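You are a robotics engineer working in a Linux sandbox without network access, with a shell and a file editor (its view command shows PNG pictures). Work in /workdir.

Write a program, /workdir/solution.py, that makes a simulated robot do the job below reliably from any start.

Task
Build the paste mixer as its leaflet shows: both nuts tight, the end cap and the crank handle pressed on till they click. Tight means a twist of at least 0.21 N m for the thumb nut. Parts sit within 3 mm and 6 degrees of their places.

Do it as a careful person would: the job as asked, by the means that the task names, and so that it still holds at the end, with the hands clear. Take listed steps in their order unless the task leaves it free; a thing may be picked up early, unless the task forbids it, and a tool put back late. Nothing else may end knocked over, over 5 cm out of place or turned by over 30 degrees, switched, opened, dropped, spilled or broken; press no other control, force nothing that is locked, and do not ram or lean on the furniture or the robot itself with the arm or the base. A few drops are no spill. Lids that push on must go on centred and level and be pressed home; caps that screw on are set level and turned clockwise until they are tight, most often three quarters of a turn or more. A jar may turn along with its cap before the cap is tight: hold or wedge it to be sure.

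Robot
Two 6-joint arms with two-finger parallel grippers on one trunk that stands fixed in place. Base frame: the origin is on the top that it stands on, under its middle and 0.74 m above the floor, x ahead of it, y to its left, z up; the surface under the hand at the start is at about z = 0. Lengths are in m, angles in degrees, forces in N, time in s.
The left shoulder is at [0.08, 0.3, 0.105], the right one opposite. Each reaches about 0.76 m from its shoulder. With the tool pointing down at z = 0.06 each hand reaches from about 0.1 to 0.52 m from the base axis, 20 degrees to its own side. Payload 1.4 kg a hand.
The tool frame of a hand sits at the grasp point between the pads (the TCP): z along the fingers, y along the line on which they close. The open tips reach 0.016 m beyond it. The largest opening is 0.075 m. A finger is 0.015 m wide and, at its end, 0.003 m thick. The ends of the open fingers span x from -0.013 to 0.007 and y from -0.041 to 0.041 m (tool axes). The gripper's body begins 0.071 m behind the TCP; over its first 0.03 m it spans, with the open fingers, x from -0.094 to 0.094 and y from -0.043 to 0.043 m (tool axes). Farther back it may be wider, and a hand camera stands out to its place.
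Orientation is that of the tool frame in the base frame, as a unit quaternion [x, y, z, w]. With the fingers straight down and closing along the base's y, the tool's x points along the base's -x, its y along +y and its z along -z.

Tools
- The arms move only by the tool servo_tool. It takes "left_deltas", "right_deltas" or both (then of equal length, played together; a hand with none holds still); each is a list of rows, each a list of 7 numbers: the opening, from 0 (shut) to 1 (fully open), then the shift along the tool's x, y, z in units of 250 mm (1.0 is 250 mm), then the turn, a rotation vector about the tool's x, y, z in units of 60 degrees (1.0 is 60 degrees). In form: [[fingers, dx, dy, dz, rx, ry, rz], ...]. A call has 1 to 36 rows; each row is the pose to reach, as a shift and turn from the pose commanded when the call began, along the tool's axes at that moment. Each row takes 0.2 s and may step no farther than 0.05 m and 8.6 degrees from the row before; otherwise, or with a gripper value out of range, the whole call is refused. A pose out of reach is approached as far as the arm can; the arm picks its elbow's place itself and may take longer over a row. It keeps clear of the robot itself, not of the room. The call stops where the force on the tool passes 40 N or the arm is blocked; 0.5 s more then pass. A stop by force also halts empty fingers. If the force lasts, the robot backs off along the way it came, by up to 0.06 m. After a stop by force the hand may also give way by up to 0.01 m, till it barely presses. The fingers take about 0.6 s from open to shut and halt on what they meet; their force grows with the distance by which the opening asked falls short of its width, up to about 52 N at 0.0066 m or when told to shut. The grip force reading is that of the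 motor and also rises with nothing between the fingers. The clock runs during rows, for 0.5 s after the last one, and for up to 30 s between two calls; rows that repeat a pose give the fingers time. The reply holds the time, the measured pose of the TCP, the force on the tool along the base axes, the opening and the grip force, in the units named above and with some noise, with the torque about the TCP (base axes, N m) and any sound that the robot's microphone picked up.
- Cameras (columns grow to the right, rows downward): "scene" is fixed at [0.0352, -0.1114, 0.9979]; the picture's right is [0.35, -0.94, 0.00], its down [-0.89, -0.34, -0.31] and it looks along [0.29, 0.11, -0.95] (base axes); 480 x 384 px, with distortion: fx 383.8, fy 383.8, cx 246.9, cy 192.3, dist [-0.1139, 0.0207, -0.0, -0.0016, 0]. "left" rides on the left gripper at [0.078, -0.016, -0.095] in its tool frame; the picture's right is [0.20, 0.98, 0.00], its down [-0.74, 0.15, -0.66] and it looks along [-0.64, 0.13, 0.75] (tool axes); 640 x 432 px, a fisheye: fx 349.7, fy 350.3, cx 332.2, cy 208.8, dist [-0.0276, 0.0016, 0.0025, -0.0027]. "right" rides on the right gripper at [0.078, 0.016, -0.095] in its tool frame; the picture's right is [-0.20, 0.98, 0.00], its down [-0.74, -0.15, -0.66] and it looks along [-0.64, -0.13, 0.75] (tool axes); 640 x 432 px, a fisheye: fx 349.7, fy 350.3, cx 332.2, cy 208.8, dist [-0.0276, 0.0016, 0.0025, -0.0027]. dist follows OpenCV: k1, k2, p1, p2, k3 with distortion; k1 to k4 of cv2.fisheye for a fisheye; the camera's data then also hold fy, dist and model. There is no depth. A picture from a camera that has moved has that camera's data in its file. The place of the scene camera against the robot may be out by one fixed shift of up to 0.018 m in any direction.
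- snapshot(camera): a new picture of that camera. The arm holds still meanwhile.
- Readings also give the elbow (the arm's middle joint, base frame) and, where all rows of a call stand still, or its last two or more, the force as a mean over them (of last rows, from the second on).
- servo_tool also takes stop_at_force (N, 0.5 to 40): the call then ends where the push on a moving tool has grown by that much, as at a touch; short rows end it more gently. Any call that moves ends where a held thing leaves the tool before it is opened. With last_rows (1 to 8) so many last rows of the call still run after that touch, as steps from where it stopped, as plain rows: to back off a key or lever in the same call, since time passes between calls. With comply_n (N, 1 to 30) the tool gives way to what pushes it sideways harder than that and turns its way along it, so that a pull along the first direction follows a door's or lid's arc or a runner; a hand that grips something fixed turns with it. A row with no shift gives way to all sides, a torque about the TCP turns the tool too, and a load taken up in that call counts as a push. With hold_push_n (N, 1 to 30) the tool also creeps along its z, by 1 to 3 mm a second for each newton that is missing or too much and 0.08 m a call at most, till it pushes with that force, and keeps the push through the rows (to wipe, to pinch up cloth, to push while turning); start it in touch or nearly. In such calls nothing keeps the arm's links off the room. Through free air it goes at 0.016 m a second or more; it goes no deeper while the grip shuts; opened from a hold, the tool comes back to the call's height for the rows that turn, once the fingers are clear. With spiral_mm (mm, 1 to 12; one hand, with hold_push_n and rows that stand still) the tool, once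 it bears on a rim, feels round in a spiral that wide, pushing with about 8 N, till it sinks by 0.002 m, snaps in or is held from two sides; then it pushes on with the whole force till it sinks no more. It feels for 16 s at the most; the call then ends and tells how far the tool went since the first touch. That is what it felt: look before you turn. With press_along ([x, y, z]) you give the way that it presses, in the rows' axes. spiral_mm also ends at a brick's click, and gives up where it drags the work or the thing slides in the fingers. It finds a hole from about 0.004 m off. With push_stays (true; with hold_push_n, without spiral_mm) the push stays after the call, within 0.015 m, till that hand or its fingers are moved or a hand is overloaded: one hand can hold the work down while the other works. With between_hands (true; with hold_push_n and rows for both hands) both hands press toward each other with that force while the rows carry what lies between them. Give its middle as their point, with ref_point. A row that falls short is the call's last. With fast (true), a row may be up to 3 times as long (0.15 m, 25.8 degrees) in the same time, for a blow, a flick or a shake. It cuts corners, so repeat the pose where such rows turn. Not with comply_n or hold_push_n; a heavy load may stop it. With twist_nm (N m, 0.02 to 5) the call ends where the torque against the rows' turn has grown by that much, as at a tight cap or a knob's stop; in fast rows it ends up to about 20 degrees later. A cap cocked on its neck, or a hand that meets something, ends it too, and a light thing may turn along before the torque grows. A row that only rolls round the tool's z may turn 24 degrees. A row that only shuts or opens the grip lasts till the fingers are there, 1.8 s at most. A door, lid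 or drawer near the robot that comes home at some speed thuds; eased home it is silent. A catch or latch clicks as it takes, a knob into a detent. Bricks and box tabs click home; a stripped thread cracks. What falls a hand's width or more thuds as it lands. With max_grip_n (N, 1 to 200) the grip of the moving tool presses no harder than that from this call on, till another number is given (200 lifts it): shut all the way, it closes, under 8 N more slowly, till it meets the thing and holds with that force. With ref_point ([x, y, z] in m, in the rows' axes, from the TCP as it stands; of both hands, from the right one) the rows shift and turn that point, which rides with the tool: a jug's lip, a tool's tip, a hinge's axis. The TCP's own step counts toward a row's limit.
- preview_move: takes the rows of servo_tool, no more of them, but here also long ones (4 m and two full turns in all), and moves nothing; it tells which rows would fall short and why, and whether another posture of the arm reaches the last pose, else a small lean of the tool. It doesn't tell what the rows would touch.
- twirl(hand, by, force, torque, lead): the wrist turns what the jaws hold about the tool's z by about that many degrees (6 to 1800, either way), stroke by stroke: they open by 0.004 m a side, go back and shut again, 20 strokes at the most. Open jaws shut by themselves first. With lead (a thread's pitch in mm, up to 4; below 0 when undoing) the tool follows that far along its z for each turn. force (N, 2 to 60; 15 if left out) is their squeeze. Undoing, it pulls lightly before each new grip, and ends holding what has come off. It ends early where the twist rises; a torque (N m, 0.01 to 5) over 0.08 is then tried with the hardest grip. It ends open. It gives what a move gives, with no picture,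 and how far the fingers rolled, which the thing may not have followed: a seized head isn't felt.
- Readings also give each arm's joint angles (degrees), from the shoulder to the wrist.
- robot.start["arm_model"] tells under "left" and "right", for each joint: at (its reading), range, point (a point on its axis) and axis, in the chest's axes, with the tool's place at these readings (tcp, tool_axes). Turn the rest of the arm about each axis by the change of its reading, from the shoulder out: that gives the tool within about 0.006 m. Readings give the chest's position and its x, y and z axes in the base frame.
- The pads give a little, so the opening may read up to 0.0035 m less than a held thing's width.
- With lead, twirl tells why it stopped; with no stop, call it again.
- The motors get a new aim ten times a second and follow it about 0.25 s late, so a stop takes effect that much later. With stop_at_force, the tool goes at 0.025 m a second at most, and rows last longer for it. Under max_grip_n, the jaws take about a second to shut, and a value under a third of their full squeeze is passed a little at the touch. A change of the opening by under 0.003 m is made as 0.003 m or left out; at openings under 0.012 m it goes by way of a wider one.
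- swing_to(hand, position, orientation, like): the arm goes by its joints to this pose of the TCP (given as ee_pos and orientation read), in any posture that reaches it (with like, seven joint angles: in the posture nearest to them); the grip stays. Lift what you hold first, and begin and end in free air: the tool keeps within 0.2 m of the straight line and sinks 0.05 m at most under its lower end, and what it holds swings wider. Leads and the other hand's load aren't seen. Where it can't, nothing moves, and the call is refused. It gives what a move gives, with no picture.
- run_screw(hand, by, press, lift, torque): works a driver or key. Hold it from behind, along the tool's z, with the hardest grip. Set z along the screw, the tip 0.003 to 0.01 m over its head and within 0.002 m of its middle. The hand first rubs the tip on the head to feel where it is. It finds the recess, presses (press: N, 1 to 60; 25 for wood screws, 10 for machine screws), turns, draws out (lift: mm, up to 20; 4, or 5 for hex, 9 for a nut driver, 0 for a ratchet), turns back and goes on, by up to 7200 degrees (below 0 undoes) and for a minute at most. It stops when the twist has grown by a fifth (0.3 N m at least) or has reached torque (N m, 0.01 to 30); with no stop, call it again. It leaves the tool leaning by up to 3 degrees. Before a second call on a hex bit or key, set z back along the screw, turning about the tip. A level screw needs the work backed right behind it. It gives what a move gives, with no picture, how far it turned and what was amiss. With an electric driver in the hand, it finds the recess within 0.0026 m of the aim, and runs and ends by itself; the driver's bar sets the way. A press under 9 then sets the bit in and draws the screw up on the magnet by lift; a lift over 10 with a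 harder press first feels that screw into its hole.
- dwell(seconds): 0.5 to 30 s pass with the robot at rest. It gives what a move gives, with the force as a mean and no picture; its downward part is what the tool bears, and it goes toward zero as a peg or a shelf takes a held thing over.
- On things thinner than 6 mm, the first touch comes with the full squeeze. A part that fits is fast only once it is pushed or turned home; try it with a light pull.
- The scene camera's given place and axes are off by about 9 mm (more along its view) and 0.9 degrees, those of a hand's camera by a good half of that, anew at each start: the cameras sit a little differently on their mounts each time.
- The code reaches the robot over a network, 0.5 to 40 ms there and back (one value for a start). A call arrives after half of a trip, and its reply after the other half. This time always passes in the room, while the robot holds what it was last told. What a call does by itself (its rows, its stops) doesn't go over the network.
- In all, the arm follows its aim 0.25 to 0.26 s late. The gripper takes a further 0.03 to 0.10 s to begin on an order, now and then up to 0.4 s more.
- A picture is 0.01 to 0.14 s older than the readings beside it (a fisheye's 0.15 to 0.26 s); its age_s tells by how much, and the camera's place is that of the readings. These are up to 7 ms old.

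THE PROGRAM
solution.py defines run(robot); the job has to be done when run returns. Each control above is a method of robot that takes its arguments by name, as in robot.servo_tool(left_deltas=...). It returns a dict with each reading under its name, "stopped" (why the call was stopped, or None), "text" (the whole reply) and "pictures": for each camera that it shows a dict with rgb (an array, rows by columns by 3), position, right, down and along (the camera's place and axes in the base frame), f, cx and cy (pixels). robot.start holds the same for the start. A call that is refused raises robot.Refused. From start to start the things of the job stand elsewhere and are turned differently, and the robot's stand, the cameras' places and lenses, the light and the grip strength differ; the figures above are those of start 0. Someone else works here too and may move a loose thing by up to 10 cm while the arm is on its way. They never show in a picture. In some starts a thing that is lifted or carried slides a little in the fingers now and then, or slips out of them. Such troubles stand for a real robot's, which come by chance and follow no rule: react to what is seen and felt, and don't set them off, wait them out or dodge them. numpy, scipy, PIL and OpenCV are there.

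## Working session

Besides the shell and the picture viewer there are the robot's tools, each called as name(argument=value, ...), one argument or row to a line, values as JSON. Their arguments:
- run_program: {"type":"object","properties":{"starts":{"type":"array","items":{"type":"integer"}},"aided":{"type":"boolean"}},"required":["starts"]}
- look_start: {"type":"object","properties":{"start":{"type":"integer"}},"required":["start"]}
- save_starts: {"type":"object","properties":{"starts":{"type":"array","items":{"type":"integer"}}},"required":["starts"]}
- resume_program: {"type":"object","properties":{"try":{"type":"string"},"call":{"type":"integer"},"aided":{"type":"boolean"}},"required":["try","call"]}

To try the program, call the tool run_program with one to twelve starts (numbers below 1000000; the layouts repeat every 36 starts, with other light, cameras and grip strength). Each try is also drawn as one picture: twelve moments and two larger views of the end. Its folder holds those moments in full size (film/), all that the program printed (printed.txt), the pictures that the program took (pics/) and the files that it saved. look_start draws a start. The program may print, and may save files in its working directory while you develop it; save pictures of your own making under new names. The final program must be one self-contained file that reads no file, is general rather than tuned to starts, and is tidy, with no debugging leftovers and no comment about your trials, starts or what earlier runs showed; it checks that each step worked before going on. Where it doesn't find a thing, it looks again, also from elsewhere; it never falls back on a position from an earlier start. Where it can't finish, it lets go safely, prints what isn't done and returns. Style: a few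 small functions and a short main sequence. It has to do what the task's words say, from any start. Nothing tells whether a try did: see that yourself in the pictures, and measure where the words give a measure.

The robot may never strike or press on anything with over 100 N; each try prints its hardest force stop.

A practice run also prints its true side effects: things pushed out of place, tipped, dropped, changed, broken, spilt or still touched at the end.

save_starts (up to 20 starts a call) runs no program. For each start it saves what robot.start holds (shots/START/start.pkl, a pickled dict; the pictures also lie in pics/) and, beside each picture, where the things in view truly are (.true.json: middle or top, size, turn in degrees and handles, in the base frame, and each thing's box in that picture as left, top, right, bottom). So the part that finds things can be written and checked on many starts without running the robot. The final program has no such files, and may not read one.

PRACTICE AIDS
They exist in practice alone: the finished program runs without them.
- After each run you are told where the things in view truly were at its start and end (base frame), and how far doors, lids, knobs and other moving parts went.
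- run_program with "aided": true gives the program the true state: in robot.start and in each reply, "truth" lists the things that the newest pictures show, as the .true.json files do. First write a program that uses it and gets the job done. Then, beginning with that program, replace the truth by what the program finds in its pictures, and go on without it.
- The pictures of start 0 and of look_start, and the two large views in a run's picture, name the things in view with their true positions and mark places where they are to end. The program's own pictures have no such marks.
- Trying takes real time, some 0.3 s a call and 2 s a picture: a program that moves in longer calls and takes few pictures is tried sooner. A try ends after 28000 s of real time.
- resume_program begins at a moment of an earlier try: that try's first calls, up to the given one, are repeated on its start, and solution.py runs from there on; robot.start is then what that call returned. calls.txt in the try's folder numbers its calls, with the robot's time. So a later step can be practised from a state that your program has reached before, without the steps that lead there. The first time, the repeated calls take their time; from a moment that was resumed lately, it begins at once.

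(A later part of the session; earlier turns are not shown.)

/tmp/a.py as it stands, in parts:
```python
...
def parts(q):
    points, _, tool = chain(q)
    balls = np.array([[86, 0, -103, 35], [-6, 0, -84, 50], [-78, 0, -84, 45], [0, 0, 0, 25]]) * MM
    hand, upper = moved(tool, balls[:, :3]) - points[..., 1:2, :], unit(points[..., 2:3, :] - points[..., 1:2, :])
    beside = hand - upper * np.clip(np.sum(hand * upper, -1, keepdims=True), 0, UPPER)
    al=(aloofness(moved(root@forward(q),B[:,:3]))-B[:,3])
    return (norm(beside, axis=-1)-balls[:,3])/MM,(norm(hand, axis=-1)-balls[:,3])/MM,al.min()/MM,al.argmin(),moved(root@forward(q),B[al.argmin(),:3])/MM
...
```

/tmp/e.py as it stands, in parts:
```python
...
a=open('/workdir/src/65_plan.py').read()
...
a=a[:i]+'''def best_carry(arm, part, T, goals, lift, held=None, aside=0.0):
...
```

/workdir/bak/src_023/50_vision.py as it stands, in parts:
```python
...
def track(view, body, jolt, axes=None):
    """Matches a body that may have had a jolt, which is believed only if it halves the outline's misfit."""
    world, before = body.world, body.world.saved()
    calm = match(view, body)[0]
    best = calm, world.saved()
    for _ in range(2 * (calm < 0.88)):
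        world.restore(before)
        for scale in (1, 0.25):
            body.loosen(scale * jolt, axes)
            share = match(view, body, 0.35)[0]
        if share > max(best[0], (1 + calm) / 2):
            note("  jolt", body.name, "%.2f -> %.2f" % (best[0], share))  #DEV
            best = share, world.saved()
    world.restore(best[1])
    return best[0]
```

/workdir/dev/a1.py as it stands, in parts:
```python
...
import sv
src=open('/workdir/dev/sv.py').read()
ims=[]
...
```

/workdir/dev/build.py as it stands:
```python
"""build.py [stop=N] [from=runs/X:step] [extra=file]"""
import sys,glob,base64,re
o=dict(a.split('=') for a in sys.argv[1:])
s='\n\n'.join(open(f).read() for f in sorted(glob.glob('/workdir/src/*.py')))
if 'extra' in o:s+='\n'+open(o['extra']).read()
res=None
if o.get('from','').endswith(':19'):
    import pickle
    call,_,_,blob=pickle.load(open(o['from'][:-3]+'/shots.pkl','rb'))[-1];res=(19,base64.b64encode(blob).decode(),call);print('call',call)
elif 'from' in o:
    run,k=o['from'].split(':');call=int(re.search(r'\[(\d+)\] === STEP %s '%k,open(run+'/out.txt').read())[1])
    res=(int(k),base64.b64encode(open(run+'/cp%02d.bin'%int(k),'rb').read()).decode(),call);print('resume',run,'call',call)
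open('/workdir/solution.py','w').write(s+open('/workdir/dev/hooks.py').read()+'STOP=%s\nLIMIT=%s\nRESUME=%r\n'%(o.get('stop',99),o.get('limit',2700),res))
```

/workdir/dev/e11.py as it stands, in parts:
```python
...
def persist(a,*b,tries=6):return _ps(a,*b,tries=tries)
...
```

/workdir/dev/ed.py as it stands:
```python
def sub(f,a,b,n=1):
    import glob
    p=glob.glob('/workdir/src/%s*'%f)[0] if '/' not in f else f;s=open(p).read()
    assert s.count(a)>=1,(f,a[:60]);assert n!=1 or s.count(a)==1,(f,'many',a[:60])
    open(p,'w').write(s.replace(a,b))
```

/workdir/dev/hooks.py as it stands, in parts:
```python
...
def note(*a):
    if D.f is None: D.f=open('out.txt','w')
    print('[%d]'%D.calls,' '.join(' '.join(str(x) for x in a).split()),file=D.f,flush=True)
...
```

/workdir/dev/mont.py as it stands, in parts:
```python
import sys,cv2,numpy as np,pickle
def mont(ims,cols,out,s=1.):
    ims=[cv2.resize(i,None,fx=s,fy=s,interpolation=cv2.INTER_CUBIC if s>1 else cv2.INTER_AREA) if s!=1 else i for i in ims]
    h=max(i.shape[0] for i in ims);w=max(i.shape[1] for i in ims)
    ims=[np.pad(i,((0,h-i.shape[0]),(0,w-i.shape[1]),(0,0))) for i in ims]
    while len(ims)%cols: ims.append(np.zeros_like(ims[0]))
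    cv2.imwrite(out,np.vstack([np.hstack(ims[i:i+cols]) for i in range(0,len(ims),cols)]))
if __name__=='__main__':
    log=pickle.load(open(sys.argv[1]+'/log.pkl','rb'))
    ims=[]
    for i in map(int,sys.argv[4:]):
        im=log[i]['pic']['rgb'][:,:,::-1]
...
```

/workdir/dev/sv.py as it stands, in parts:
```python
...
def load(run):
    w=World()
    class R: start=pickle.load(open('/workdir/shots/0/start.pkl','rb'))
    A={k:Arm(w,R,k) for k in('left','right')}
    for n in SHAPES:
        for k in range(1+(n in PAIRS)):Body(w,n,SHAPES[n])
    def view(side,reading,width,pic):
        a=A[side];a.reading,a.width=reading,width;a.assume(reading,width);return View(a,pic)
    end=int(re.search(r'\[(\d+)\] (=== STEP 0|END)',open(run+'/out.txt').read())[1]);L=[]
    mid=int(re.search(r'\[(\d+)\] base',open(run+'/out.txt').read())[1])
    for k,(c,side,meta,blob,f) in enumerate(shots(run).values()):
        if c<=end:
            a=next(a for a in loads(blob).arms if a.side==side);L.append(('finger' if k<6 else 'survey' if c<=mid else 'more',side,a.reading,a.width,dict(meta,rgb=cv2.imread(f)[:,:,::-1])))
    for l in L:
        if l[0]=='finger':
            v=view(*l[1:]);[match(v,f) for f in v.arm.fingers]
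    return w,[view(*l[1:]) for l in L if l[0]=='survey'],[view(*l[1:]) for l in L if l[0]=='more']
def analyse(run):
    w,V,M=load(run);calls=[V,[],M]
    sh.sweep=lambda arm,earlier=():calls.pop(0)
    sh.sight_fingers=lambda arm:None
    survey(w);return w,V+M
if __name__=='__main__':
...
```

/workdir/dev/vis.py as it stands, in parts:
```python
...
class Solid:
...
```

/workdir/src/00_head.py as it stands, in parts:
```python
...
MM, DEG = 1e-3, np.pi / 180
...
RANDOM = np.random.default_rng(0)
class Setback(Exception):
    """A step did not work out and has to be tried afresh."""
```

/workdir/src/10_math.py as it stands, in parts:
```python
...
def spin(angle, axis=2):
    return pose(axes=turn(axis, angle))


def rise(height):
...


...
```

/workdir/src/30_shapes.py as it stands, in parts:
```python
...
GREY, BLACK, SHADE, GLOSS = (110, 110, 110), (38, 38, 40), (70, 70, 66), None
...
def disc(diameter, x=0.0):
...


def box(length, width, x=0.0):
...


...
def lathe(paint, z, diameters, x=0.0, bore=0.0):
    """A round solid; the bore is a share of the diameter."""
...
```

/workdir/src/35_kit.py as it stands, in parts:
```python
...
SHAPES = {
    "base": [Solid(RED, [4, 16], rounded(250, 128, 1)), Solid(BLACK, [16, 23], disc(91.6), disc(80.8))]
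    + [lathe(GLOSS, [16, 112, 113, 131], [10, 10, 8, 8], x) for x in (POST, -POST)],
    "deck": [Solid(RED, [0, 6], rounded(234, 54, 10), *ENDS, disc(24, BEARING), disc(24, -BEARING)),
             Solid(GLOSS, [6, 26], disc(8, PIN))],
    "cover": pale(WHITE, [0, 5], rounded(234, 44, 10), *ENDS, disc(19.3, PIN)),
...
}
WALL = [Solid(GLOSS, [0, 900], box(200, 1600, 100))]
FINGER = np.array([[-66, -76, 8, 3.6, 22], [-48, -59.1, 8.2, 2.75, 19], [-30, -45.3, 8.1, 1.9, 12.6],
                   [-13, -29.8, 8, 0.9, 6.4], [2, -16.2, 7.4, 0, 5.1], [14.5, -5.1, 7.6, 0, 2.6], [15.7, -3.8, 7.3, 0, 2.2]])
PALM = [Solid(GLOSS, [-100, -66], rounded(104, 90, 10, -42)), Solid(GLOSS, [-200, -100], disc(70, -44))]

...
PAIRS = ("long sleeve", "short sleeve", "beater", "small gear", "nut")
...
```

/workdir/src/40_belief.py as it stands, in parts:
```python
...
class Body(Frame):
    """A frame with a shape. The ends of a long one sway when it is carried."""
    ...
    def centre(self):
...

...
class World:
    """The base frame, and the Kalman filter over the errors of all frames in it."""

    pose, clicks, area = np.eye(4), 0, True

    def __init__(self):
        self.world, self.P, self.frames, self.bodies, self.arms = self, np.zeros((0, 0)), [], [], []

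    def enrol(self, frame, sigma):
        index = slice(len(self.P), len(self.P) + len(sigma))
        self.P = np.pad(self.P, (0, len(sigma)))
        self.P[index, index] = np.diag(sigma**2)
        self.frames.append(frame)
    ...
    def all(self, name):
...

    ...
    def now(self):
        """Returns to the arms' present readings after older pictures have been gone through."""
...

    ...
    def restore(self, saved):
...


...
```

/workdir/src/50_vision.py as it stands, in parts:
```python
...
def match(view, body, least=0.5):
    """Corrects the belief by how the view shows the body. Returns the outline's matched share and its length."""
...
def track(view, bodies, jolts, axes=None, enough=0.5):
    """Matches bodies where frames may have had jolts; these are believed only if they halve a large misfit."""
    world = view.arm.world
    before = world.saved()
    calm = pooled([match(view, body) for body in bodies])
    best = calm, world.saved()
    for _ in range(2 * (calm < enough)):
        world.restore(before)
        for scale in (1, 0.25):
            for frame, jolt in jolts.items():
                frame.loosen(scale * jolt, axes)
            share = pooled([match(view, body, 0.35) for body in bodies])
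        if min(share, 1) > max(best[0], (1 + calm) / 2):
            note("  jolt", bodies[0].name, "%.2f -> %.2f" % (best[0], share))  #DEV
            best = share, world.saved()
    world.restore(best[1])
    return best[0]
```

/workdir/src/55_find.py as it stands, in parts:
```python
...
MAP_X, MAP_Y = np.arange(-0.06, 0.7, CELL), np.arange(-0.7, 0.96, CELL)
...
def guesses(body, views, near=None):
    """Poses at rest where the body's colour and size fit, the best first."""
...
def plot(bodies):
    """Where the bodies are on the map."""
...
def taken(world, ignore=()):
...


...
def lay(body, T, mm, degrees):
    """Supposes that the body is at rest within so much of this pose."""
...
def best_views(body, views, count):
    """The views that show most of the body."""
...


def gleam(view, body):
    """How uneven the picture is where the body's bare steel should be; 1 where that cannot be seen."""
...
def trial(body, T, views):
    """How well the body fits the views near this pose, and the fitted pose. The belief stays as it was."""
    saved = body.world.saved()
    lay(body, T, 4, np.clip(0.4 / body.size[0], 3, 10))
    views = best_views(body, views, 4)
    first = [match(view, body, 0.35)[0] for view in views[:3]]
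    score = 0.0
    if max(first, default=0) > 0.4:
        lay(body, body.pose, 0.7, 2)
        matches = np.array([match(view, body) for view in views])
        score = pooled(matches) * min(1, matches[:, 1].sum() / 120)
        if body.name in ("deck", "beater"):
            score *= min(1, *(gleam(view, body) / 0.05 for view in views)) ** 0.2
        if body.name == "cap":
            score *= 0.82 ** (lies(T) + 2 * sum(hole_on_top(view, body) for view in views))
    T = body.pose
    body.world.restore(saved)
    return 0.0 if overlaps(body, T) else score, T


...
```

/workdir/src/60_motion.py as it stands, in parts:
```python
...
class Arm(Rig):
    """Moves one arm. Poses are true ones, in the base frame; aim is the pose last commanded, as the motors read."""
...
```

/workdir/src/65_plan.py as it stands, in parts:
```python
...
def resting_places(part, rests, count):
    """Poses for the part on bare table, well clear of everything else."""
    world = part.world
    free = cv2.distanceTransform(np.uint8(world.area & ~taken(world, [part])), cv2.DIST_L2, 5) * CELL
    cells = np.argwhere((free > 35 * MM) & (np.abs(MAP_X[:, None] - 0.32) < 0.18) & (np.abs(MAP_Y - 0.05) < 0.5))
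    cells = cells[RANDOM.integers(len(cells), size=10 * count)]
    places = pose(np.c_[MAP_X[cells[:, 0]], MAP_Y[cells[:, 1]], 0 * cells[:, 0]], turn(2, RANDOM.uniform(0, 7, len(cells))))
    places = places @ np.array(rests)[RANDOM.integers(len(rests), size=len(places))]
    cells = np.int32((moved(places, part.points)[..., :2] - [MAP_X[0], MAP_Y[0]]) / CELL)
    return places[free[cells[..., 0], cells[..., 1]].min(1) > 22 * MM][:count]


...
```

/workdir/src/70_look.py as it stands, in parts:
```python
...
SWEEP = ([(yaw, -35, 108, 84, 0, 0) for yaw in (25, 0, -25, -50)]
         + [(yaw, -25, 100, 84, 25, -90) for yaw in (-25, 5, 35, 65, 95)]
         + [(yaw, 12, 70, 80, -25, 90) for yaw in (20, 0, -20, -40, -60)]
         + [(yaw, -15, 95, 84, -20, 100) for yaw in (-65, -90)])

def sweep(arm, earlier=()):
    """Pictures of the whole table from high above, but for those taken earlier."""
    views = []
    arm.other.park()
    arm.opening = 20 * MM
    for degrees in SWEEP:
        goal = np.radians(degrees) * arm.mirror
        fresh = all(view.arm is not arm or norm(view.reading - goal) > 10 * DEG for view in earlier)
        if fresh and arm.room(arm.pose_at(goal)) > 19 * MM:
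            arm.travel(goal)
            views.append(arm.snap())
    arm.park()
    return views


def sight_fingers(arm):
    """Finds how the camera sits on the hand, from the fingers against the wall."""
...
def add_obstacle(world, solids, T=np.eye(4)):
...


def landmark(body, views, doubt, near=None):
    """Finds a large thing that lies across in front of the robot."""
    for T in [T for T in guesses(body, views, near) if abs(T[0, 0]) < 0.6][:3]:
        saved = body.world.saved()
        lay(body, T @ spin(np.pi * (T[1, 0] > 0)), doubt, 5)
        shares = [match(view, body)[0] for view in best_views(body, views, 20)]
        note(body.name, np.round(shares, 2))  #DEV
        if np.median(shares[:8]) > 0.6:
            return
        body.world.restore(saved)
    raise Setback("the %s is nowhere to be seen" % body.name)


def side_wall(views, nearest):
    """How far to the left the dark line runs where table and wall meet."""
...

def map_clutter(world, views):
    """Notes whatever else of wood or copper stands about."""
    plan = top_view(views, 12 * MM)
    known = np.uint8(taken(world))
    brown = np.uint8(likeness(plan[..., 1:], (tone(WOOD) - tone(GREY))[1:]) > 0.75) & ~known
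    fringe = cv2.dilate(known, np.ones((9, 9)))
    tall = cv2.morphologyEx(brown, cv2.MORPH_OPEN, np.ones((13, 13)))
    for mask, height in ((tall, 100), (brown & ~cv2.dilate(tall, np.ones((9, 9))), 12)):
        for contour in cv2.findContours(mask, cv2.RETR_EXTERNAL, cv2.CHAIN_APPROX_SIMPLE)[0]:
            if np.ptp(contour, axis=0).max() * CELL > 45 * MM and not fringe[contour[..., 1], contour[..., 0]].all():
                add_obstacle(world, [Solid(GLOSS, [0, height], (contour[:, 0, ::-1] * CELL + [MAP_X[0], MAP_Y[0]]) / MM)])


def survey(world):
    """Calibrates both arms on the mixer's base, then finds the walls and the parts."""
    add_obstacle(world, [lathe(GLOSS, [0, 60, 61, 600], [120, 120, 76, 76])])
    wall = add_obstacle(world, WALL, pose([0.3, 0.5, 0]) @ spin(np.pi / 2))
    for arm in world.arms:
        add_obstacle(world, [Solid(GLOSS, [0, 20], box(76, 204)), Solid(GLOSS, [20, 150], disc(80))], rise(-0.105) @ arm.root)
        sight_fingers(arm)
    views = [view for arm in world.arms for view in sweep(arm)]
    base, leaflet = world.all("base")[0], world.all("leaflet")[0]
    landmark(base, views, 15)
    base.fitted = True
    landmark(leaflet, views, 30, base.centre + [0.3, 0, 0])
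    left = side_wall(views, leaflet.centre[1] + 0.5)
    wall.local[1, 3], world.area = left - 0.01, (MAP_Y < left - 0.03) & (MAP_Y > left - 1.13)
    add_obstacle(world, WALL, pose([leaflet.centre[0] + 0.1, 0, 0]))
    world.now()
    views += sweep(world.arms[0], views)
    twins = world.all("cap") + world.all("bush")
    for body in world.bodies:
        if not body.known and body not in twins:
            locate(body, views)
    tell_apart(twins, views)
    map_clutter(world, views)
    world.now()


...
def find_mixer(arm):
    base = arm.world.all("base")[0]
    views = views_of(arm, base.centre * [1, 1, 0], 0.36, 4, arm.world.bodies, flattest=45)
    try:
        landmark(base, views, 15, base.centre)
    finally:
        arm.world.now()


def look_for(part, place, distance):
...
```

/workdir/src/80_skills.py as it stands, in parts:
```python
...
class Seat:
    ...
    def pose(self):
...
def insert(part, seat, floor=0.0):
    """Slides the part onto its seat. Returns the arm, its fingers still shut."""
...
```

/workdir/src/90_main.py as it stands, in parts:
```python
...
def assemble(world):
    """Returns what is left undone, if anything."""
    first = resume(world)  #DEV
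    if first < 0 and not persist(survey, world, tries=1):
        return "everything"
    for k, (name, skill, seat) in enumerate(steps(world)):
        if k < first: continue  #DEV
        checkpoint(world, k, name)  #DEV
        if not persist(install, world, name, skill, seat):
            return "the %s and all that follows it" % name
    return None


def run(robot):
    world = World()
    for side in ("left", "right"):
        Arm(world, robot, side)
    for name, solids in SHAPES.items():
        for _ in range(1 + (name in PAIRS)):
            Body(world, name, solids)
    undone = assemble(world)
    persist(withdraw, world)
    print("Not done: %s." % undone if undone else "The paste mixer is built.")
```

```bash
cd /workdir && python3 - <<'E'
import sys;sys.path.insert(0,'dev')
from ed import sub
sub('55','''score *= min(1, *(gleam(view, body) / 0.05 for view in views)) ** 0.2''','''score *= np.clip(min(gleam(view, body) for view in views) / 0.05, 0.05, 1) ** 0.2''')
sub('70','''def sweep(arm, earlier=()):
    """Pictures of the whole table from high above, but for those taken earlier."""''','''def sweep(arm, stray, earlier=()):
    """Pictures of the whole table from high above, but for those taken earlier. The arm strays by so many degrees."""''')
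sub('70','''    for degrees in SWEEP:
        goal = np.radians(degrees) * arm.mirror
''','''    for yaw, *others in SWEEP:
        goal = np.radians([yaw + RANDOM.uniform(-stray, stray), *others]) * arm.mirror
''')
sub('70','''    for T in [T for T in guesses(body, views, near) if abs(T[0, 0]) < 0.6][:3]:
        saved = body.world.saved()
        lay(body, T @ spin(np.pi * (T[1, 0] > 0)), doubt, 5)
        shares = [match(view, body)[0] for view in best_views(body, views, 20)]
        note(body.name, np.round(shares, 2))  #DEV
        if np.median(shares[:8]) > 0.6:
            return
        body.world.restore(saved)
    raise Setback("the %s is nowhere to be seen" % body.name)
''','''    world, before = body.world, body.world.saved()
    across = [T @ spin(np.pi * (T[1, 0] > 0)) for T in guesses(body, views, near) if abs(T[0, 0]) < 0.6][:3]
    best = 0.6, before
    for T in (T @ pose([slide * doubt * MM, 0, 0]) for slide in (0, -2, 2, -4, 4) for T in across):
        if best[0] < 0.8:
            world.restore(before)
            lay(body, T, doubt, 5)
            shares = [match(view, body)[0] for view in best_views(body, views, 20)]
            note(body.name, np.round(shares, 2))  #DEV
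            best = max(best, (np.median(shares[:8] or 0), world.saved()), key=lambda outcome: outcome[0])
    world.restore(best[1])
    if best[1] is before:
        raise Setback("the %s is nowhere to be seen" % body.name)
''')
sub('70','''def survey(world):
    """Calibrates both arms on the mixer's base, then finds the walls and the parts."""
    add_obstacle(world, [lathe(GLOSS, [0, 60, 61, 600], [120, 120, 76, 76])])
    wall = add_obstacle(world, WALL, pose([0.3, 0.5, 0]) @ spin(np.pi / 2))
    for arm in world.arms:
        add_obstacle(world, [Solid(GLOSS, [0, 20], box(76, 204)), Solid(GLOSS, [20, 150], disc(80))], rise(-0.105) @ arm.root)
        sight_fingers(arm)
    views = [view for arm in world.arms for view in sweep(arm)]
    base, leaflet = world.all("base")[0], world.all("leaflet")[0]
    landmark(base, views, 15)
    base.fitted = True
    landmark(leaflet, views, 30, base.centre + [0.3, 0, 0])
    left = side_wall(views, leaflet.centre[1] + 0.5)
    wall.local[1, 3], world.area = left - 0.01, (MAP_Y < left - 0.03) & (MAP_Y > left - 1.13)
    add_obstacle(world, WALL, pose([leaflet.centre[0] + 0.1, 0, 0]))
    world.now()
    views += sweep(world.arms[0], views)
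''','''def survey(world, stray):
    """Calibrates both arms on the mixer's base, then finds the walls and the parts."""
    base, leaflet = world.all("base")[0], world.all("leaflet")[0]
    base.known = False
    for arm in world.arms:
        sight_fingers(arm)
    views = [view for arm in world.arms for view in sweep(arm, stray)]
    landmark(base, views, 15)
    base.fitted = True
    landmark(leaflet, views, 30, base.centre + [0.3, 0, 0])
    left = side_wall(views, leaflet.centre[1] + 0.5)
    world.wall.local[1, 3], world.area = left - 0.01, (MAP_Y < left - 0.03) & (MAP_Y > left - 1.13)
    add_obstacle(world, WALL, pose([leaflet.centre[0] + 0.1, 0, 0]))
    world.now()
    views += sweep(world.arms[0], 0, views)
''')
sub('70','''    map_clutter(world, views)
    world.now()
''','''    map_clutter(world, views)
    world.bare = world.area & ~plot(world.all("deck") + world.all("cover"))
    world.now()
''')
sub('70','''    world.restore(best[1])
    if best[1] is before:''','''    world.restore(best[1])
    world.now()
    if best[1] is before:''')
sub('70','''    try:
        landmark(base, views, 15, base.centre)
    finally:
        arm.world.now()
''','''    landmark(base, views, 15, base.centre)
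''')
sub('70','for view in sweep(arm)]','for view in sweep(arm, 8)]')
sub('65','np.uint8(world.area & ~taken(world, [part]))','np.uint8(world.bare & ~taken(world, [part]))')
sub('40','''    pose, clicks, area = np.eye(4), 0, True
''','''    pose, clicks, area, bare, wall = np.eye(4), 0, True, True, None
''')
sub('35','''WALL = [Solid(GLOSS, [0, 900], box(200, 1600, 100))]
''','''WALL = [Solid(GLOSS, [0, 900], box(200, 1600, 100))]
TRUNK = [lathe(GLOSS, [0, 60, 61, 600], [120, 120, 76, 76])]
FOOT = [Solid(GLOSS, [-105, -85], box(76, 204)), Solid(GLOSS, [-85, 45], disc(80))]
''')
sub('90','''    if first < 0 and not persist(survey, world, tries=1):''','''    if first < 0 and not any(persist(survey, world, stray, tries=1) for stray in (0, 8, 8)):''')
sub('90','''def run(robot):
    world = World()
    for side in ("left", "right"):
        Arm(world, robot, side)
    for name, solids in SHAPES.items():
        for _ in range(1 + (name in PAIRS)):
            Body(world, name, solids)
    undone''','''def new_world(robot):
    """The robot and the parts, all still to be found. The side wall counts as near till it has been seen."""
    world = World()
    for side in ("left", "right"):
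        add_obstacle(world, FOOT, Arm(world, robot, side).root)
    add_obstacle(world, TRUNK)
    world.wall = add_obstacle(world, WALL, pose([0.3, 0.5, 0]) @ spin(np.pi / 2))
    for name, solids in SHAPES.items():
        for _ in range(1 + (name in PAIRS)):
            Body(world, name, solids)
    return world


def run(robot):
    world = new_world(robot)
    undone''')
sub('/workdir/dev/sv.py','''    w=World()
    class R: start=pickle.load(open('/workdir/shots/0/start.pkl','rb'))
    A={k:Arm(w,R,k) for k in('left','right')}
    for n in SHAPES:
        for k in range(1+(n in PAIRS)):Body(w,n,SHAPES[n])
''','''    class R: start=pickle.load(open('/workdir/shots/0/start.pkl','rb'))
    w=new_world(R);A={a.side:a for a in w.arms}
''')
sub('/workdir/dev/sv.py','lambda arm,earlier=()','lambda arm,stray,earlier=()')
sub('/workdir/dev/sv.py','survey(w);','survey(w,0);')
E
cat > dev/a3.py <<'E'
import sys;sys.path.insert(0,'/workdir/dev')
from sv import *
for s in sys.argv[1:]: print('##',s);analyse('/workdir/runs/'+s)
E
python3 dev/a3.py 038_start117 038_start118 | cut -c1-150; cat src/60_motion.py
```

```text
## 038_start117
base [0.9  0.92 0.94 0.89 0.97 0.97 0.91 0.85 0.92 0.92 0.88 0.89 0.99 0.89 0.99 0.84 0.99 0.97 0.94]
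leaflet [0.51 0.41 0.4  0.43 0.4  0.43 0.84 0.51 0.81 0.69 0.16 0.4  0.88 0.21 0.88 0.01 0.76 0.78 0.04]
leaflet [0.35 0.98 0.92 0.98 1.   0.97 0.98 0.96 0.84 0.9  1.   0.86 0.79 1.   0.85 0.99 1.  ]
locate deck 0.97 (array([391.47, 439.29,  12.86]), False)
locate cover 0.93 (array([473.05, 446.01,  11.15]), False)
locate stand 0.82 (array([ 463.21, -104.64,    0.  ]), False)
locate bowl 0.98 (array([241.6 , 358.84,  -0.  ]), False)
locate drive gear 0.87 (array([334.48, -78.28,   0.  ]), False)
locate long sleeve 1.0 (array([159.03,  48.68,  -0.  ]), False)
locate long sleeve 0.99 (array([97.84, 71.57,  0.  ]), False)
locate crank 0.89 (array([ 252.25, -113.68,    0.  ]), False)
locate short sleeve 0.94 (array([504.38,  30.23,   0.  ]), False)
locate short sleeve 0.8 (array([487.22, 218.76,   0.  ]), False)
locate beater 0.97 (array([227.95, 148.3 ,   7.9 ]), True)
locate beater 0.99 (array([ 454.91, -275.81,    7.74]), True)
locate small gear 0.8 (array([195.22, -44.42,   0.  ]), False)
locate small gear 0.97 (array([225.92, 233.92,  -0.  ]), False)
locate nut 0.98 (array([ 192.87, -127.98,    0.  ]), False)
locate nut 0.99 (array([114.8 , 176.63,  -0.  ]), False)
locate handle 1.0 (array([ 565.05, -137.17,   11.06]), True)
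locate cap 0.98 (array([ 417.86, -194.73,   -0.  ]), False)
locate bush 0.98 (array([ 322.54, -164.63,    0.  ]), False)
locate bush 0.83 (array([ 418.53, -194.53,    0.  ]), False)
locate cap 0.47 (array([ 315.76, -168.65,    8.97]), True)
## 038_start118
base [0.86 0.87 0.87 1.   0.94 0.93 0.98 0.99 0.9  0.99 0.9  1.   0.79 0.99 0.99 0.79 1.   0.97 1.   0.95]
leaflet [1.   1.   1.   0.84 1.   0.96 0.96 0.82 1.   0.93 0.93 0.99 0.92 1.   1.   1.   1.   0.94 1.  ]
locate deck 0.94 (array([419.85, 217.61,  11.8 ]), False)
locate cover 0.97 (array([501.98, 217.92,  11.06]), False)
locate stand 0.9 (array([ 469.04, -302.75,   -0.  ]), False)
locate bowl 0.96 (array([164.85, 144.99,  -0.  ]), False)
locate drive gear 0.89 (array([ 83.73, -59.96,  -0.  ]), False)
locate long sleeve 0.96 (array([ 487.1 , -169.73,   -0.  ]), False)
locate long sleeve 1.0 (array([328.19, 112.06,  -0.  ]), False)
locate crank 1.0 (array([ 568.94, -392.24,   -0.  ]), False)
locate short sleeve 0.96 (array([172.61,  35.02,  -0.  ]), False)
locate short sleeve 0.92 (array([ 231.43, -200.  ,    0.  ]), False)
locate beater 0.98 (array([ 341.14, -436.72,    7.68]), True)
locate beater 0.99 (array([ 255.4 , -457.47,    8.01]), True)
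locate small gear 1.03 (array([ 311.92, -504.66,   -0.  ]), False)
locate small gear 1.05 (array([ 305.85, -429.51,    0.  ]), False)
locate nut 0.97 (array([240.96, -91.6 ,   0.  ]), False)
locate nut 0.96 (array([359.45,   0.34,   0.  ]), False)
locate handle 1.0 (array([ 449.89, -511.32,   11.07]), True)
locate cap 1.0 (array([ 133.8 , -159.09,    0.  ]), False)
locate bush 1.02 (array([348.63,  71.05,   0.  ]), False)
locate bush 0.86 (array([ 133.39, -159.07,    0.  ]), False)
locate cap 0.61 (array([351.95,  65.57,   8.9 ]), True)
# ---------------------------------------------------------------- moving

WIDEST = 75 * MM
ROW_UNITS, ROW_LIMITS = spread(250, 60), np.array([45 * MM, 8.2 * DEG])


def hand_balls(width):
    """Balls (x, y, z, radius) that cover the hand with its camera, in the tool frame."""
    balls = [[x, y, -84 - x / 14, 24 - x / 42] for x in (-6, -32, -58, -84) for y in (-33, 0, 33)]
    balls += [[-44, 0, -125, 44], [86, 12, -105, 23], [86, -12, -105, 23]]
    balls += [[x, 0, -115, 18] for x in (10, 35, 60)]
    for z in (14.5, 10, 5, -1, -8, -16, -25, -35, -46, -58):
        back, front, face, thick = (np.interp(z, FINGER[:, 0], column) for column in FINGER.T[1:])
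        across = np.linspace(back + thick / 2, front - thick / 2, int((front - back) / max(5, 0.9 * thick)) + 1)
        balls += [[x, side * (width / MM / 2 + face + thick / 2), z, thick * 0.55] for x in across for side in (1, -1)]
    return np.array(balls) * MM


def arm_balls(q):
    """Centres of balls that cover the elbow, the wrist and the motor that stands out from it."""
    points, axes, _ = chain(q)
    return np.concatenate([points[..., 2:5, :], points[..., 4:, :] - [[0.04], [0.07]] * axes[..., 4:5, :]], -2)


def room(world, points, radii, ignore=()):
    """The least gap between each set of balls and the table or any body."""
    gaps = points[..., 2].copy()
    for body in world.bodies:
        if body.known and body not in ignore:
            local = moved(inv(body.pose), points)
            near = (np.abs(local - body.middle) - body.size / 2).max(-1) < radii + 20 * MM
            for solid in body.solids if near.any() else []:
                gaps[near] = np.minimum(gaps[near], solid.gap(local[near]))
    return np.minimum((gaps - radii).min(-1), 20 * MM)


def aloofness(points):
    """How far points are from the zones round its trunk and its arms' feet that the robot keeps its hands out of."""
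    beyond = lambda points, corner: norm(np.maximum(np.abs(points) - np.array(corner) * MM, 0), axis=-1)
    foot = np.abs(points) - [0.06, 0.3, 0]
    return np.min([beyond(points, [30, 30, 30]), beyond(foot, [25, 99, 42]), beyond(foot, [0, 0, 117]) - 39 * MM], 0) - 21 * MM


def through(points):
    """Closely spaced joint angles along straight legs."""
    legs = [np.linspace(a, b, int(norm((b - a) * [3, 3, 3, 2, 2, 1]) / (5 * DEG)) + 2)[1:] for a, b in zip(points, points[1:])]
    return np.vstack([points[0], *legs])


def thinned(path):
    """As few of the poses as the limits for one row allow."""
    kept = [path[0]]
    for here, beyond in zip(path[1:], path[2:]):
        if (norm(to_twist(inv(kept[-1]) @ beyond).reshape(2, 3), axis=1) > ROW_LIMITS).any():
            kept.append(here)
    return np.array(kept[1:] + [path[-1]])


class Arm(Rig):
    """Moves one arm. Poses are true ones, in the base frame; aim is the pose last commanded, as the motors read."""

    def __init__(self, world, robot, side):
        super().__init__(world, side)
        self.robot, self.opening, self.load, self.blocked = robot, WIDEST, None, []
        self.mirror = np.array([self.sign, 1, 1, 1, self.sign, self.sign])
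        self.read(robot.start)
        self.aim, self.lead, self.adrift = forward(self.reading), np.zeros(6), False

    def read(self, reply):
        tool = pose(reply[self.side + "_ee_pos"], Rotation.from_quat(reply[self.side + "_orientation"]).as_matrix())
        self.reply, self.reading, self.width = reply, inverse(inv(self.root) @ tool), reply[self.side + "_grip_width"]
        self.assume(self.reading, self.width)

    def ask(self, control, **arguments):
        try:
            reply = control(**arguments)
        except self.robot.Refused as refusal:
            raise Setback(str(refusal))
        self.world.clicks += any(sound in str(reply.get("heard")) for sound in ("snap", "click"))
        return reply

    def snap(self):
        """Pictures are a little older than the readings, so the arm comes to rest first."""
        self.read(self.ask(self.robot.dwell, seconds=0.5))
        self.view = View(self, self.ask(self.robot.snapshot, camera=self.side)["pictures"][self.side])
        return self.view

    def play(self, path, **options):
        """Sends poses as rows. Returns why the arm stopped early, if it did."""
        for poses in np.array_split(path, -(-len(path) // 36)):
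            rows = np.c_[np.full(len(poses), self.opening / WIDEST), to_twist(inv(self.aim) @ poses) / ROW_UNITS]
            self.read(self.ask(self.robot.servo_tool, **{self.side + "_deltas": rows.tolist()}, **options))
            if self.reply["stopped"] or "out of reach" in self.reply["text"]:
                self.aim, self.adrift = forward(self.reading), True
                return self.reply["stopped"] or "out of reach"
            self.aim = poses[-1]
        return None

    def follow(self, points, **options):
        return self.play(thinned(forward(through([inverse(self.aim), *points]))), **options)

    def room(self, T, width=None, ignore=(), laden=True):
        balls = hand_balls(max(self.width, self.opening) if width is None else width)
        own = (aloofness(moved(self.root @ forward(self.reading_for(T)), balls[:, :3])) - balls[:, 3]).min(-1)
        if self.load and laden:
            balls = np.vstack([balls, np.insert(moved(self.load.local, self.load.points), 3, self.load.sway, 1)])
        joints = moved(self.foot.pose, arm_balls(inverse(inv(self.foot.pose) @ T)))
        points, radii = np.concatenate([moved(T, balls[:, :3]), joints], -2), np.r_[balls[:, 3], 60 * MM, [42 * MM] * 4]
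        return np.minimum(own, room(self.world, points, radii, (self.hand, *self.fingers, self.load, *ignore)))

    def route(self, goal):
        """Joint angles to pass on a free way to the goal; the detour grows until there is one."""
        start = inverse(self.aim)
        gaps = lambda q: np.minimum(self.room(self.pose_at(q)), 12 * MM + 0.2 * fold(q))
        ends = gaps(np.array([start, goal]))
        for detour in np.linspace(0, 1, 250) ** 0.7:
            shares = np.array([[RANDOM.uniform(0, 0.4)], [RANDOM.uniform(0.6, 1)]])
            sideways = RANDOM.normal([0, -40, -10, 0, 0, 0], [15, 20, 25, 20, 15, 15], (2, 6)) * DEG
            points = [start, *np.clip(start + shares * (goal - start) + detour * sideways, LOW + DEG, HIGH - DEG), goal]
            path = through(points)
            places = forward(path)[:, :3, 3]
            away = norm(places[:, None] - places[[0, -1]], axis=2)
            if (gaps(path) > np.minimum((ends - MM + 0.15 * away).min(1), 12 * MM)).all():
                return points[1:]
        return None

    def travel(self, goal):
        self.lead = np.zeros(6)
        self.get_clear()
        way = self.route(goal)
        stopped = self.follow(way) if way else "no free way for the arm"
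        if stopped:
            if not self.load:
                self.blocked.append(self.pose_at(goal))
            raise Setback(stopped)
        if self.adrift:
            T = self.root @ self.aim
            note("drift", show(inv(self.aim) @ forward(self.reading)))  #DEV
            self.read(self.ask(self.robot.swing_to, hand=self.side, like=self.reply[self.side + "_joint angles"],
                               position=T[:3, 3].tolist(), orientation=Rotation.from_matrix(T[:3, :3]).as_quat().tolist()))
            note("after", show(inv(self.aim) @ forward(self.reading)))  #DEV
            self.adrift = False
        self.expect_at(self.pose_at(goal))

    def expect_at(self, T):
        """Backs off if the hand is farther from the pose than friction and its load account for."""
        allowed = 6 * MM + (1.8 if self.load else 0.6) * DEG * norm((T - self.root)[:3, 3])
        if self.adrift or norm((self.hand.pose - T)[:3, 3]) > allowed:
            self.lead = np.zeros(6)
            self.blocked.append(T)
            self.lift(5 * MM)
            raise Setback("something is in the arm's way")

    def glide(self, *poses, opening=None, pace=10 * MM, **options):
        """Sets the fingers, then moves the hand along straight lines through the poses, by so much a row at most."""
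        path = [self.aim]
        if opening is not None:
            path, self.opening = 2 * path, min(opening, WIDEST)
        for T in poses:
            q = self.reading_for(T) + self.lead
            start, goal = path[-1], forward(np.clip(q, LOW, HIGH))
            if norm((goal - forward(q))[:3, 3]) > 6 * MM:
                raise Setback("the arm does not reach so far")
            twist = to_twist(inv(start) @ goal)
            count = int(max(norm(twist[:3]) / pace, norm(twist[3:]) / ROW_LIMITS[1] / (3 if options.get("fast") else 1))) + 1
            path += list(start @ from_twist(np.outer(np.arange(1, count + 1) / count, twist)))
        return self.play(np.array(path[1:]), **options)

    def leaning(self, T, force):
        """The pose to make for, so that the hand exerts a force while something holds it at T."""
        q = self.reading_for(T)
        return self.pose_at(q + lead_for(q, force))

    def lift(self, height, **options):
        """Raises the hand by so much, or as far as the arm reaches."""
        poses = rise(np.linspace(0, height, 9)) @ self.hand.pose
        reached = np.cumprod(slack(self.reading_for(poses[1:])) > 0)
        self.glide(poses[reached.sum()], pace=15 * MM, **options)

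    def get_clear(self):
        """Raises the hand, and what it holds, off the posts and out from between things."""
        heights = np.arange(0, 131, 10) * MM
        gaps = np.minimum(self.room(rise(heights) @ self.hand.pose), 12 * MM)
        passable = np.cumprod(gaps > min(gaps[0], 3 * MM) - 3 * MM)
        height = heights[np.where(passable, gaps - 0.01 * heights, -np.inf).argmax()]
        if height:
            self.lift(height)

    def settle(self, T, within):
        """Goes to the pose and leads the command until friction leaves the hand's load close enough, seen from above."""
        load = self.load.local if self.load else np.eye(4)
        for _ in range(7):
            held_back = self.glide(T) or norm((self.aim - forward(self.reading))[:3, 3]) > 6.5 * MM
            if held_back or norm(((self.hand.pose - T) @ load)[:3, 3] * [1, 1, 0.4]) < within:
                break
            self.lead = np.clip(self.lead + 0.5 * (self.reading_for(T) - self.reading), -1.5 * DEG, 1.5 * DEG)

    def park(self):
        goal = np.radians([25, -40, 112, 84, 0, 0]) * self.mirror
        if norm(goal - self.reading) > 5 * DEG:
            self.travel(goal)

    @property
    def empty(self):
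        return self.width < 1.8 * MM

    @property
    def pads(self):
        return self.hand.pose @ pose(PAD)

    @property
    def other(self):
        return next(arm for arm in self.world.arms if arm is not self)
```

save_starts(
  starts=[127,128,129,130,131,144,145,146,147,148,149,150,151,152,153,154,155,156,157,158],
)

```text
shots/127: start.pkl, pics/000_scene.true.json, pics/000_right.true.json, pics/000_left.true.json
shots/128: start.pkl, pics/000_scene.true.json, pics/000_right.true.json, pics/000_left.true.json
shots/129: start.pkl, pics/000_scene.true.json, pics/000_right.true.json, pics/000_left.true.json
shots/130: start.pkl, pics/000_scene.true.json, pics/000_right.true.json, pics/000_left.true.json
shots/131: start.pkl, pics/000_scene.true.json, pics/000_right.true.json, pics/000_left.true.json
shots/144: start.pkl, pics/000_scene.true.json, pics/000_right.true.json, pics/000_left.true.json
shots/145: start.pkl, pics/000_scene.true.json, pics/000_right.true.json, pics/000_left.true.json
shots/146: start.pkl, pics/000_scene.true.json, pics/000_right.true.json, pics/000_left.true.json
shots/147: start.pkl, pics/000_scene.true.json, pics/000_right.true.json, pics/000_left.true.json
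shots/148: start.pkl, pics/000_scene.true.json, pics/000_right.true.json, pics/000_left.true.json
shots/149: start.pkl, pics/000_scene.true.json, pics/000_right.true.json, pics/000_left.true.json
shots/150: start.pkl, pics/000_scene.true.json, pics/000_right.true.json, pics/000_left.true.json
shots/151: start.pkl, pics/000_scene.true.json, pics/000_right.true.json, pics/000_left.true.json
shots/152: start.pkl, pics/000_scene.true.json, pics/000_right.true.json, pics/000_left.true.json
shots/153: start.pkl, pics/000_scene.true.json, pics/000_right.true.json, pics/000_left.true.json
shots/154: start.pkl, pics/000_scene.true.json, pics/000_right.true.json, pics/000_left.true.json
shots/155: start.pkl, pics/000_scene.true.json, pics/000_right.true.json, pics/000_left.true.json
shots/156: start.pkl, pics/000_scene.true.json, pics/000_right.true.json, pics/000_left.true.json
shots/157: start.pkl, pics/000_scene.true.json, pics/000_right.true.json, pics/000_left.true.json
shots/158: start.pkl, pics/000_scene.true.json, pics/000_right.true.json, pics/000_left.true.json
```

save_starts(
  starts=[159,160,161,162,163,164,165,166,167,180,181,182,183,184,185,186,187,188,189,190],
)

```text
shots/159: start.pkl, pics/000_scene.true.json, pics/000_right.true.json, pics/000_left.true.json
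shots/160: start.pkl, pics/000_scene.true.json, pics/000_right.true.json, pics/000_left.true.json
shots/161: start.pkl, pics/000_scene.true.json, pics/000_right.true.json, pics/000_left.true.json
shots/162: start.pkl, pics/000_scene.true.json, pics/000_right.true.json, pics/000_left.true.json
shots/163: start.pkl, pics/000_scene.true.json, pics/000_right.true.json, pics/000_left.true.json
shots/164: start.pkl, pics/000_scene.true.json, pics/000_right.true.json, pics/000_left.true.json
shots/165: start.pkl, pics/000_scene.true.json, pics/000_right.true.json, pics/000_left.true.json
shots/166: start.pkl, pics/000_scene.true.json, pics/000_right.true.json, pics/000_left.true.json
shots/167: start.pkl, pics/000_scene.true.json, pics/000_right.true.json, pics/000_left.true.json
shots/180: start.pkl, pics/000_scene.true.json, pics/000_right.true.json, pics/000_left.true.json
shots/181: start.pkl, pics/000_scene.true.json, pics/000_right.true.json, pics/000_left.true.json
shots/182: start.pkl, pics/000_scene.true.json, pics/000_right.true.json, pics/000_left.true.json
shots/183: start.pkl, pics/000_scene.true.json, pics/000_right.true.json, pics/000_left.true.json
shots/184: start.pkl, pics/000_scene.true.json, pics/000_right.true.json, pics/000_left.true.json
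shots/185: start.pkl, pics/000_scene.true.json, pics/000_right.true.json, pics/000_left.true.json
shots/186: start.pkl, pics/000_scene.true.json, pics/000_right.true.json, pics/000_left.true.json
shots/187: start.pkl, pics/000_scene.true.json, pics/000_right.true.json, pics/000_left.true.json
shots/188: start.pkl, pics/000_scene.true.json, pics/000_right.true.json, pics/000_left.true.json
shots/189: start.pkl, pics/000_scene.true.json, pics/000_right.true.json, pics/000_left.true.json
shots/190: start.pkl, pics/000_scene.true.json, pics/000_right.true.json, pics/000_left.true.json
```

save_starts(
  starts=[191,192,193,194,195,196,197,198,199,200,201,202,203,216,217,218,219,220,221,222],
)

```text
shots/191: start.pkl, pics/000_scene.true.json, pics/000_right.true.json, pics/000_left.true.json
shots/192: start.pkl, pics/000_scene.true.json, pics/000_right.true.json, pics/000_left.true.json
shots/193: start.pkl, pics/000_scene.true.json, pics/000_right.true.json, pics/000_left.true.json
shots/194: start.pkl, pics/000_scene.true.json, pics/000_right.true.json, pics/000_left.true.json
shots/195: start.pkl, pics/000_scene.true.json, pics/000_right.true.json, pics/000_left.true.json
shots/196: start.pkl, pics/000_scene.true.json, pics/000_right.true.json, pics/000_left.true.json
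shots/197: start.pkl, pics/000_scene.true.json, pics/000_right.true.json, pics/000_left.true.json
shots/198: start.pkl, pics/000_scene.true.json, pics/000_right.true.json, pics/000_left.true.json
shots/199: start.pkl, pics/000_scene.true.json, pics/000_right.true.json, pics/000_left.true.json
shots/200: start.pkl, pics/000_scene.true.json, pics/000_right.true.json, pics/000_left.true.json
shots/201: start.pkl, pics/000_scene.true.json, pics/000_right.true.json, pics/000_left.true.json
shots/202: start.pkl, pics/000_scene.true.json, pics/000_right.true.json, pics/000_left.true.json
shots/203: start.pkl, pics/000_scene.true.json, pics/000_right.true.json, pics/000_left.true.json
shots/216: start.pkl, pics/000_scene.true.json, pics/000_right.true.json, pics/000_left.true.json
shots/217: start.pkl, pics/000_scene.true.json, pics/000_right.true.json, pics/000_left.true.json
shots/218: start.pkl, pics/000_scene.true.json, pics/000_right.true.json, pics/000_left.true.json
shots/219: start.pkl, pics/000_scene.true.json, pics/000_right.true.json, pics/000_left.true.json
shots/220: start.pkl, pics/000_scene.true.json, pics/000_right.true.json, pics/000_left.true.json
shots/221: start.pkl, pics/000_scene.true.json, pics/000_right.true.json, pics/000_left.true.json
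shots/222: start.pkl, pics/000_scene.true.json, pics/000_right.true.json, pics/000_left.true.json
```

save_starts(
  starts=[223,224,225,226,227,228,229,230,231,232,233,234,235,236,237,238,239,252,253,254],
)

```text
shots/223: start.pkl, pics/000_scene.true.json, pics/000_right.true.json, pics/000_left.true.json
shots/224: start.pkl, pics/000_scene.true.json, pics/000_right.true.json, pics/000_left.true.json
shots/225: start.pkl, pics/000_scene.true.json, pics/000_right.true.json, pics/000_left.true.json
shots/226: start.pkl, pics/000_scene.true.json, pics/000_right.true.json, pics/000_left.true.json
shots/227: start.pkl, pics/000_scene.true.json, pics/000_right.true.json, pics/000_left.true.json
shots/228: start.pkl, pics/000_scene.true.json, pics/000_right.true.json, pics/000_left.true.json
shots/229: start.pkl, pics/000_scene.true.json, pics/000_right.true.json, pics/000_left.true.json
shots/230: start.pkl, pics/000_scene.true.json, pics/000_right.true.json, pics/000_left.true.json
shots/231: start.pkl, pics/000_scene.true.json, pics/000_right.true.json, pics/000_left.true.json
shots/232: start.pkl, pics/000_scene.true.json, pics/000_right.true.json, pics/000_left.true.json
shots/233: start.pkl, pics/000_scene.true.json, pics/000_right.true.json, pics/000_left.true.json
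shots/234: start.pkl, pics/000_scene.true.json, pics/000_right.true.json, pics/000_left.true.json
shots/235: start.pkl, pics/000_scene.true.json, pics/000_right.true.json, pics/000_left.true.json
shots/236: start.pkl, pics/000_scene.true.json, pics/000_right.true.json, pics/000_left.true.json
shots/237: start.pkl, pics/000_scene.true.json, pics/000_right.true.json, pics/000_left.true.json
shots/238: start.pkl, pics/000_scene.true.json, pics/000_right.true.json, pics/000_left.true.json
shots/239: start.pkl, pics/000_scene.true.json, pics/000_right.true.json, pics/000_left.true.json
shots/252: start.pkl, pics/000_scene.true.json, pics/000_right.true.json, pics/000_left.true.json
shots/253: start.pkl, pics/000_scene.true.json, pics/000_right.true.json, pics/000_left.true.json
shots/254: start.pkl, pics/000_scene.true.json, pics/000_right.true.json, pics/000_left.true.json
```

```bash
cd /workdir && cat > dev/light.py <<'E'
import sys,glob,os,cv2,numpy as np;sys.path.insert(0,'/workdir/dev')
from mont import mont
S=sorted(int(os.path.basename(d)) for d in glob.glob('/workdir/shots/*') if os.path.basename(d).isdigit() and int(os.path.basename(d))>=int(sys.argv[1]))
ims=[];M=[]
for s in S:
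    im=cv2.imread('/workdir/shots/%d/pics/000_scene.png'%s);t=cv2.resize(im,(150,120),interpolation=cv2.INTER_AREA);cv2.putText(t,str(s),(2,12),0,.45,(255,0,0),1);ims.append(t)
    m=[]
    for side in('left','right'):
        h=cv2.imread('/workdir/shots/%d/pics/000_%s.png'%(s,side)).astype(np.float32)[20:200,100:540];g=h.mean(2)
        noise=np.median(np.abs(g-cv2.GaussianBlur(g,(0,0),2)))/np.median(g);c=np.median(h.reshape(-1,3),0)
        m.append([np.median(g),noise*100,np.log(c[2]/c[0]),(g>245).mean()])
    M.append(m)
M=np.array(M);S=np.array(S)
for n,v in(('dark',M[:,:,0].min(1)),('bright',-M[:,:,0].max(1)),('noise',-M[:,:,1].max(1)),('warm',-M[:,:,2].max(1)),('cold',M[:,:,2].min(1)),('sat',-M[:,:,3].max(1))):
    o=np.argsort(v)[:6];print(n,[(int(S[i]),round(abs(float(v[i])),2)) for i in o])
mont(ims,10,'/workdir/view/m.png')
E
python3 dev/light.py 127
```

```text
dark [(199, 50.67), (198, 57.33), (254, 57.33), (147, 58.0), (226, 58.0), (223, 61.0)]
bright [(216, 184.0), (128, 170.33), (180, 168.33), (153, 165.0), (165, 163.0), (161, 162.0)]
noise [(254, 2.71), (198, 2.44), (237, 2.24), (155, 2.17), (252, 2.17), (186, 2.14)]
warm [(193, 0.91), (234, 0.91), (229, 0.86), (157, 0.85), (165, 0.84), (222, 0.79)]
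cold [(180, 0.29), (161, 0.13), (152, 0.11), (217, 0.1), (129, 0.08), (225, 0.07)]
sat [(227, 0.0), (128, 0.0), (190, 0.0), (188, 0.0), (130, 0.0), (155, 0.0)]
```

View /workdir/view/m.png

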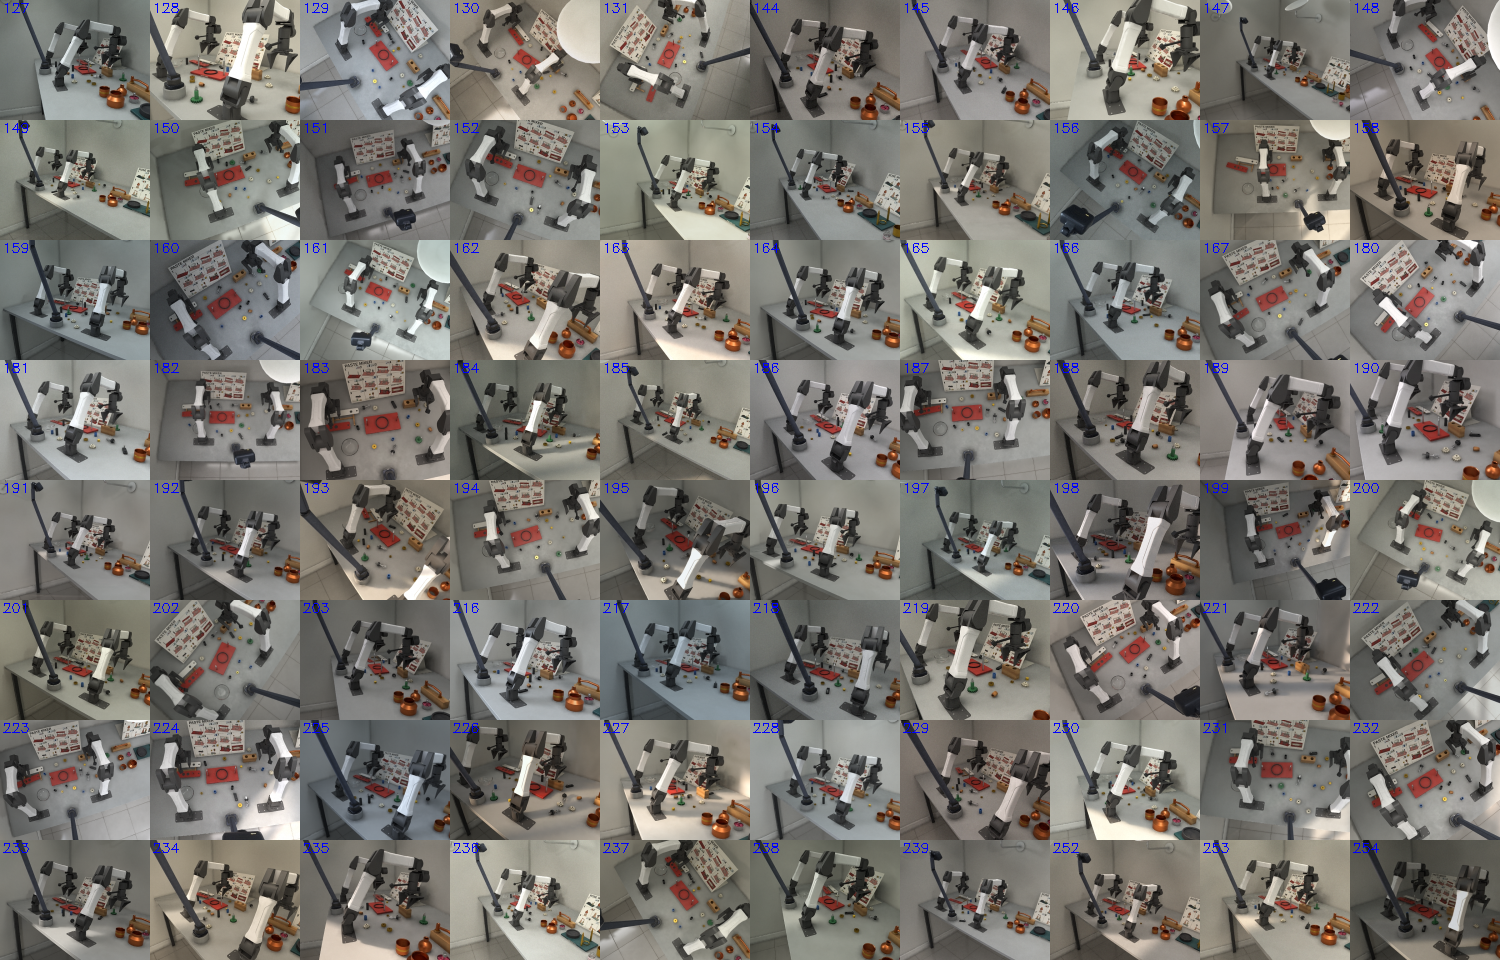

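```bash
cd /workdir && cp -r src bak/src_039 && python3 dev/build.py limit=4200 && rm -rf runs/036_*/pics runs/036_*/film
```

```text
(no output)
```

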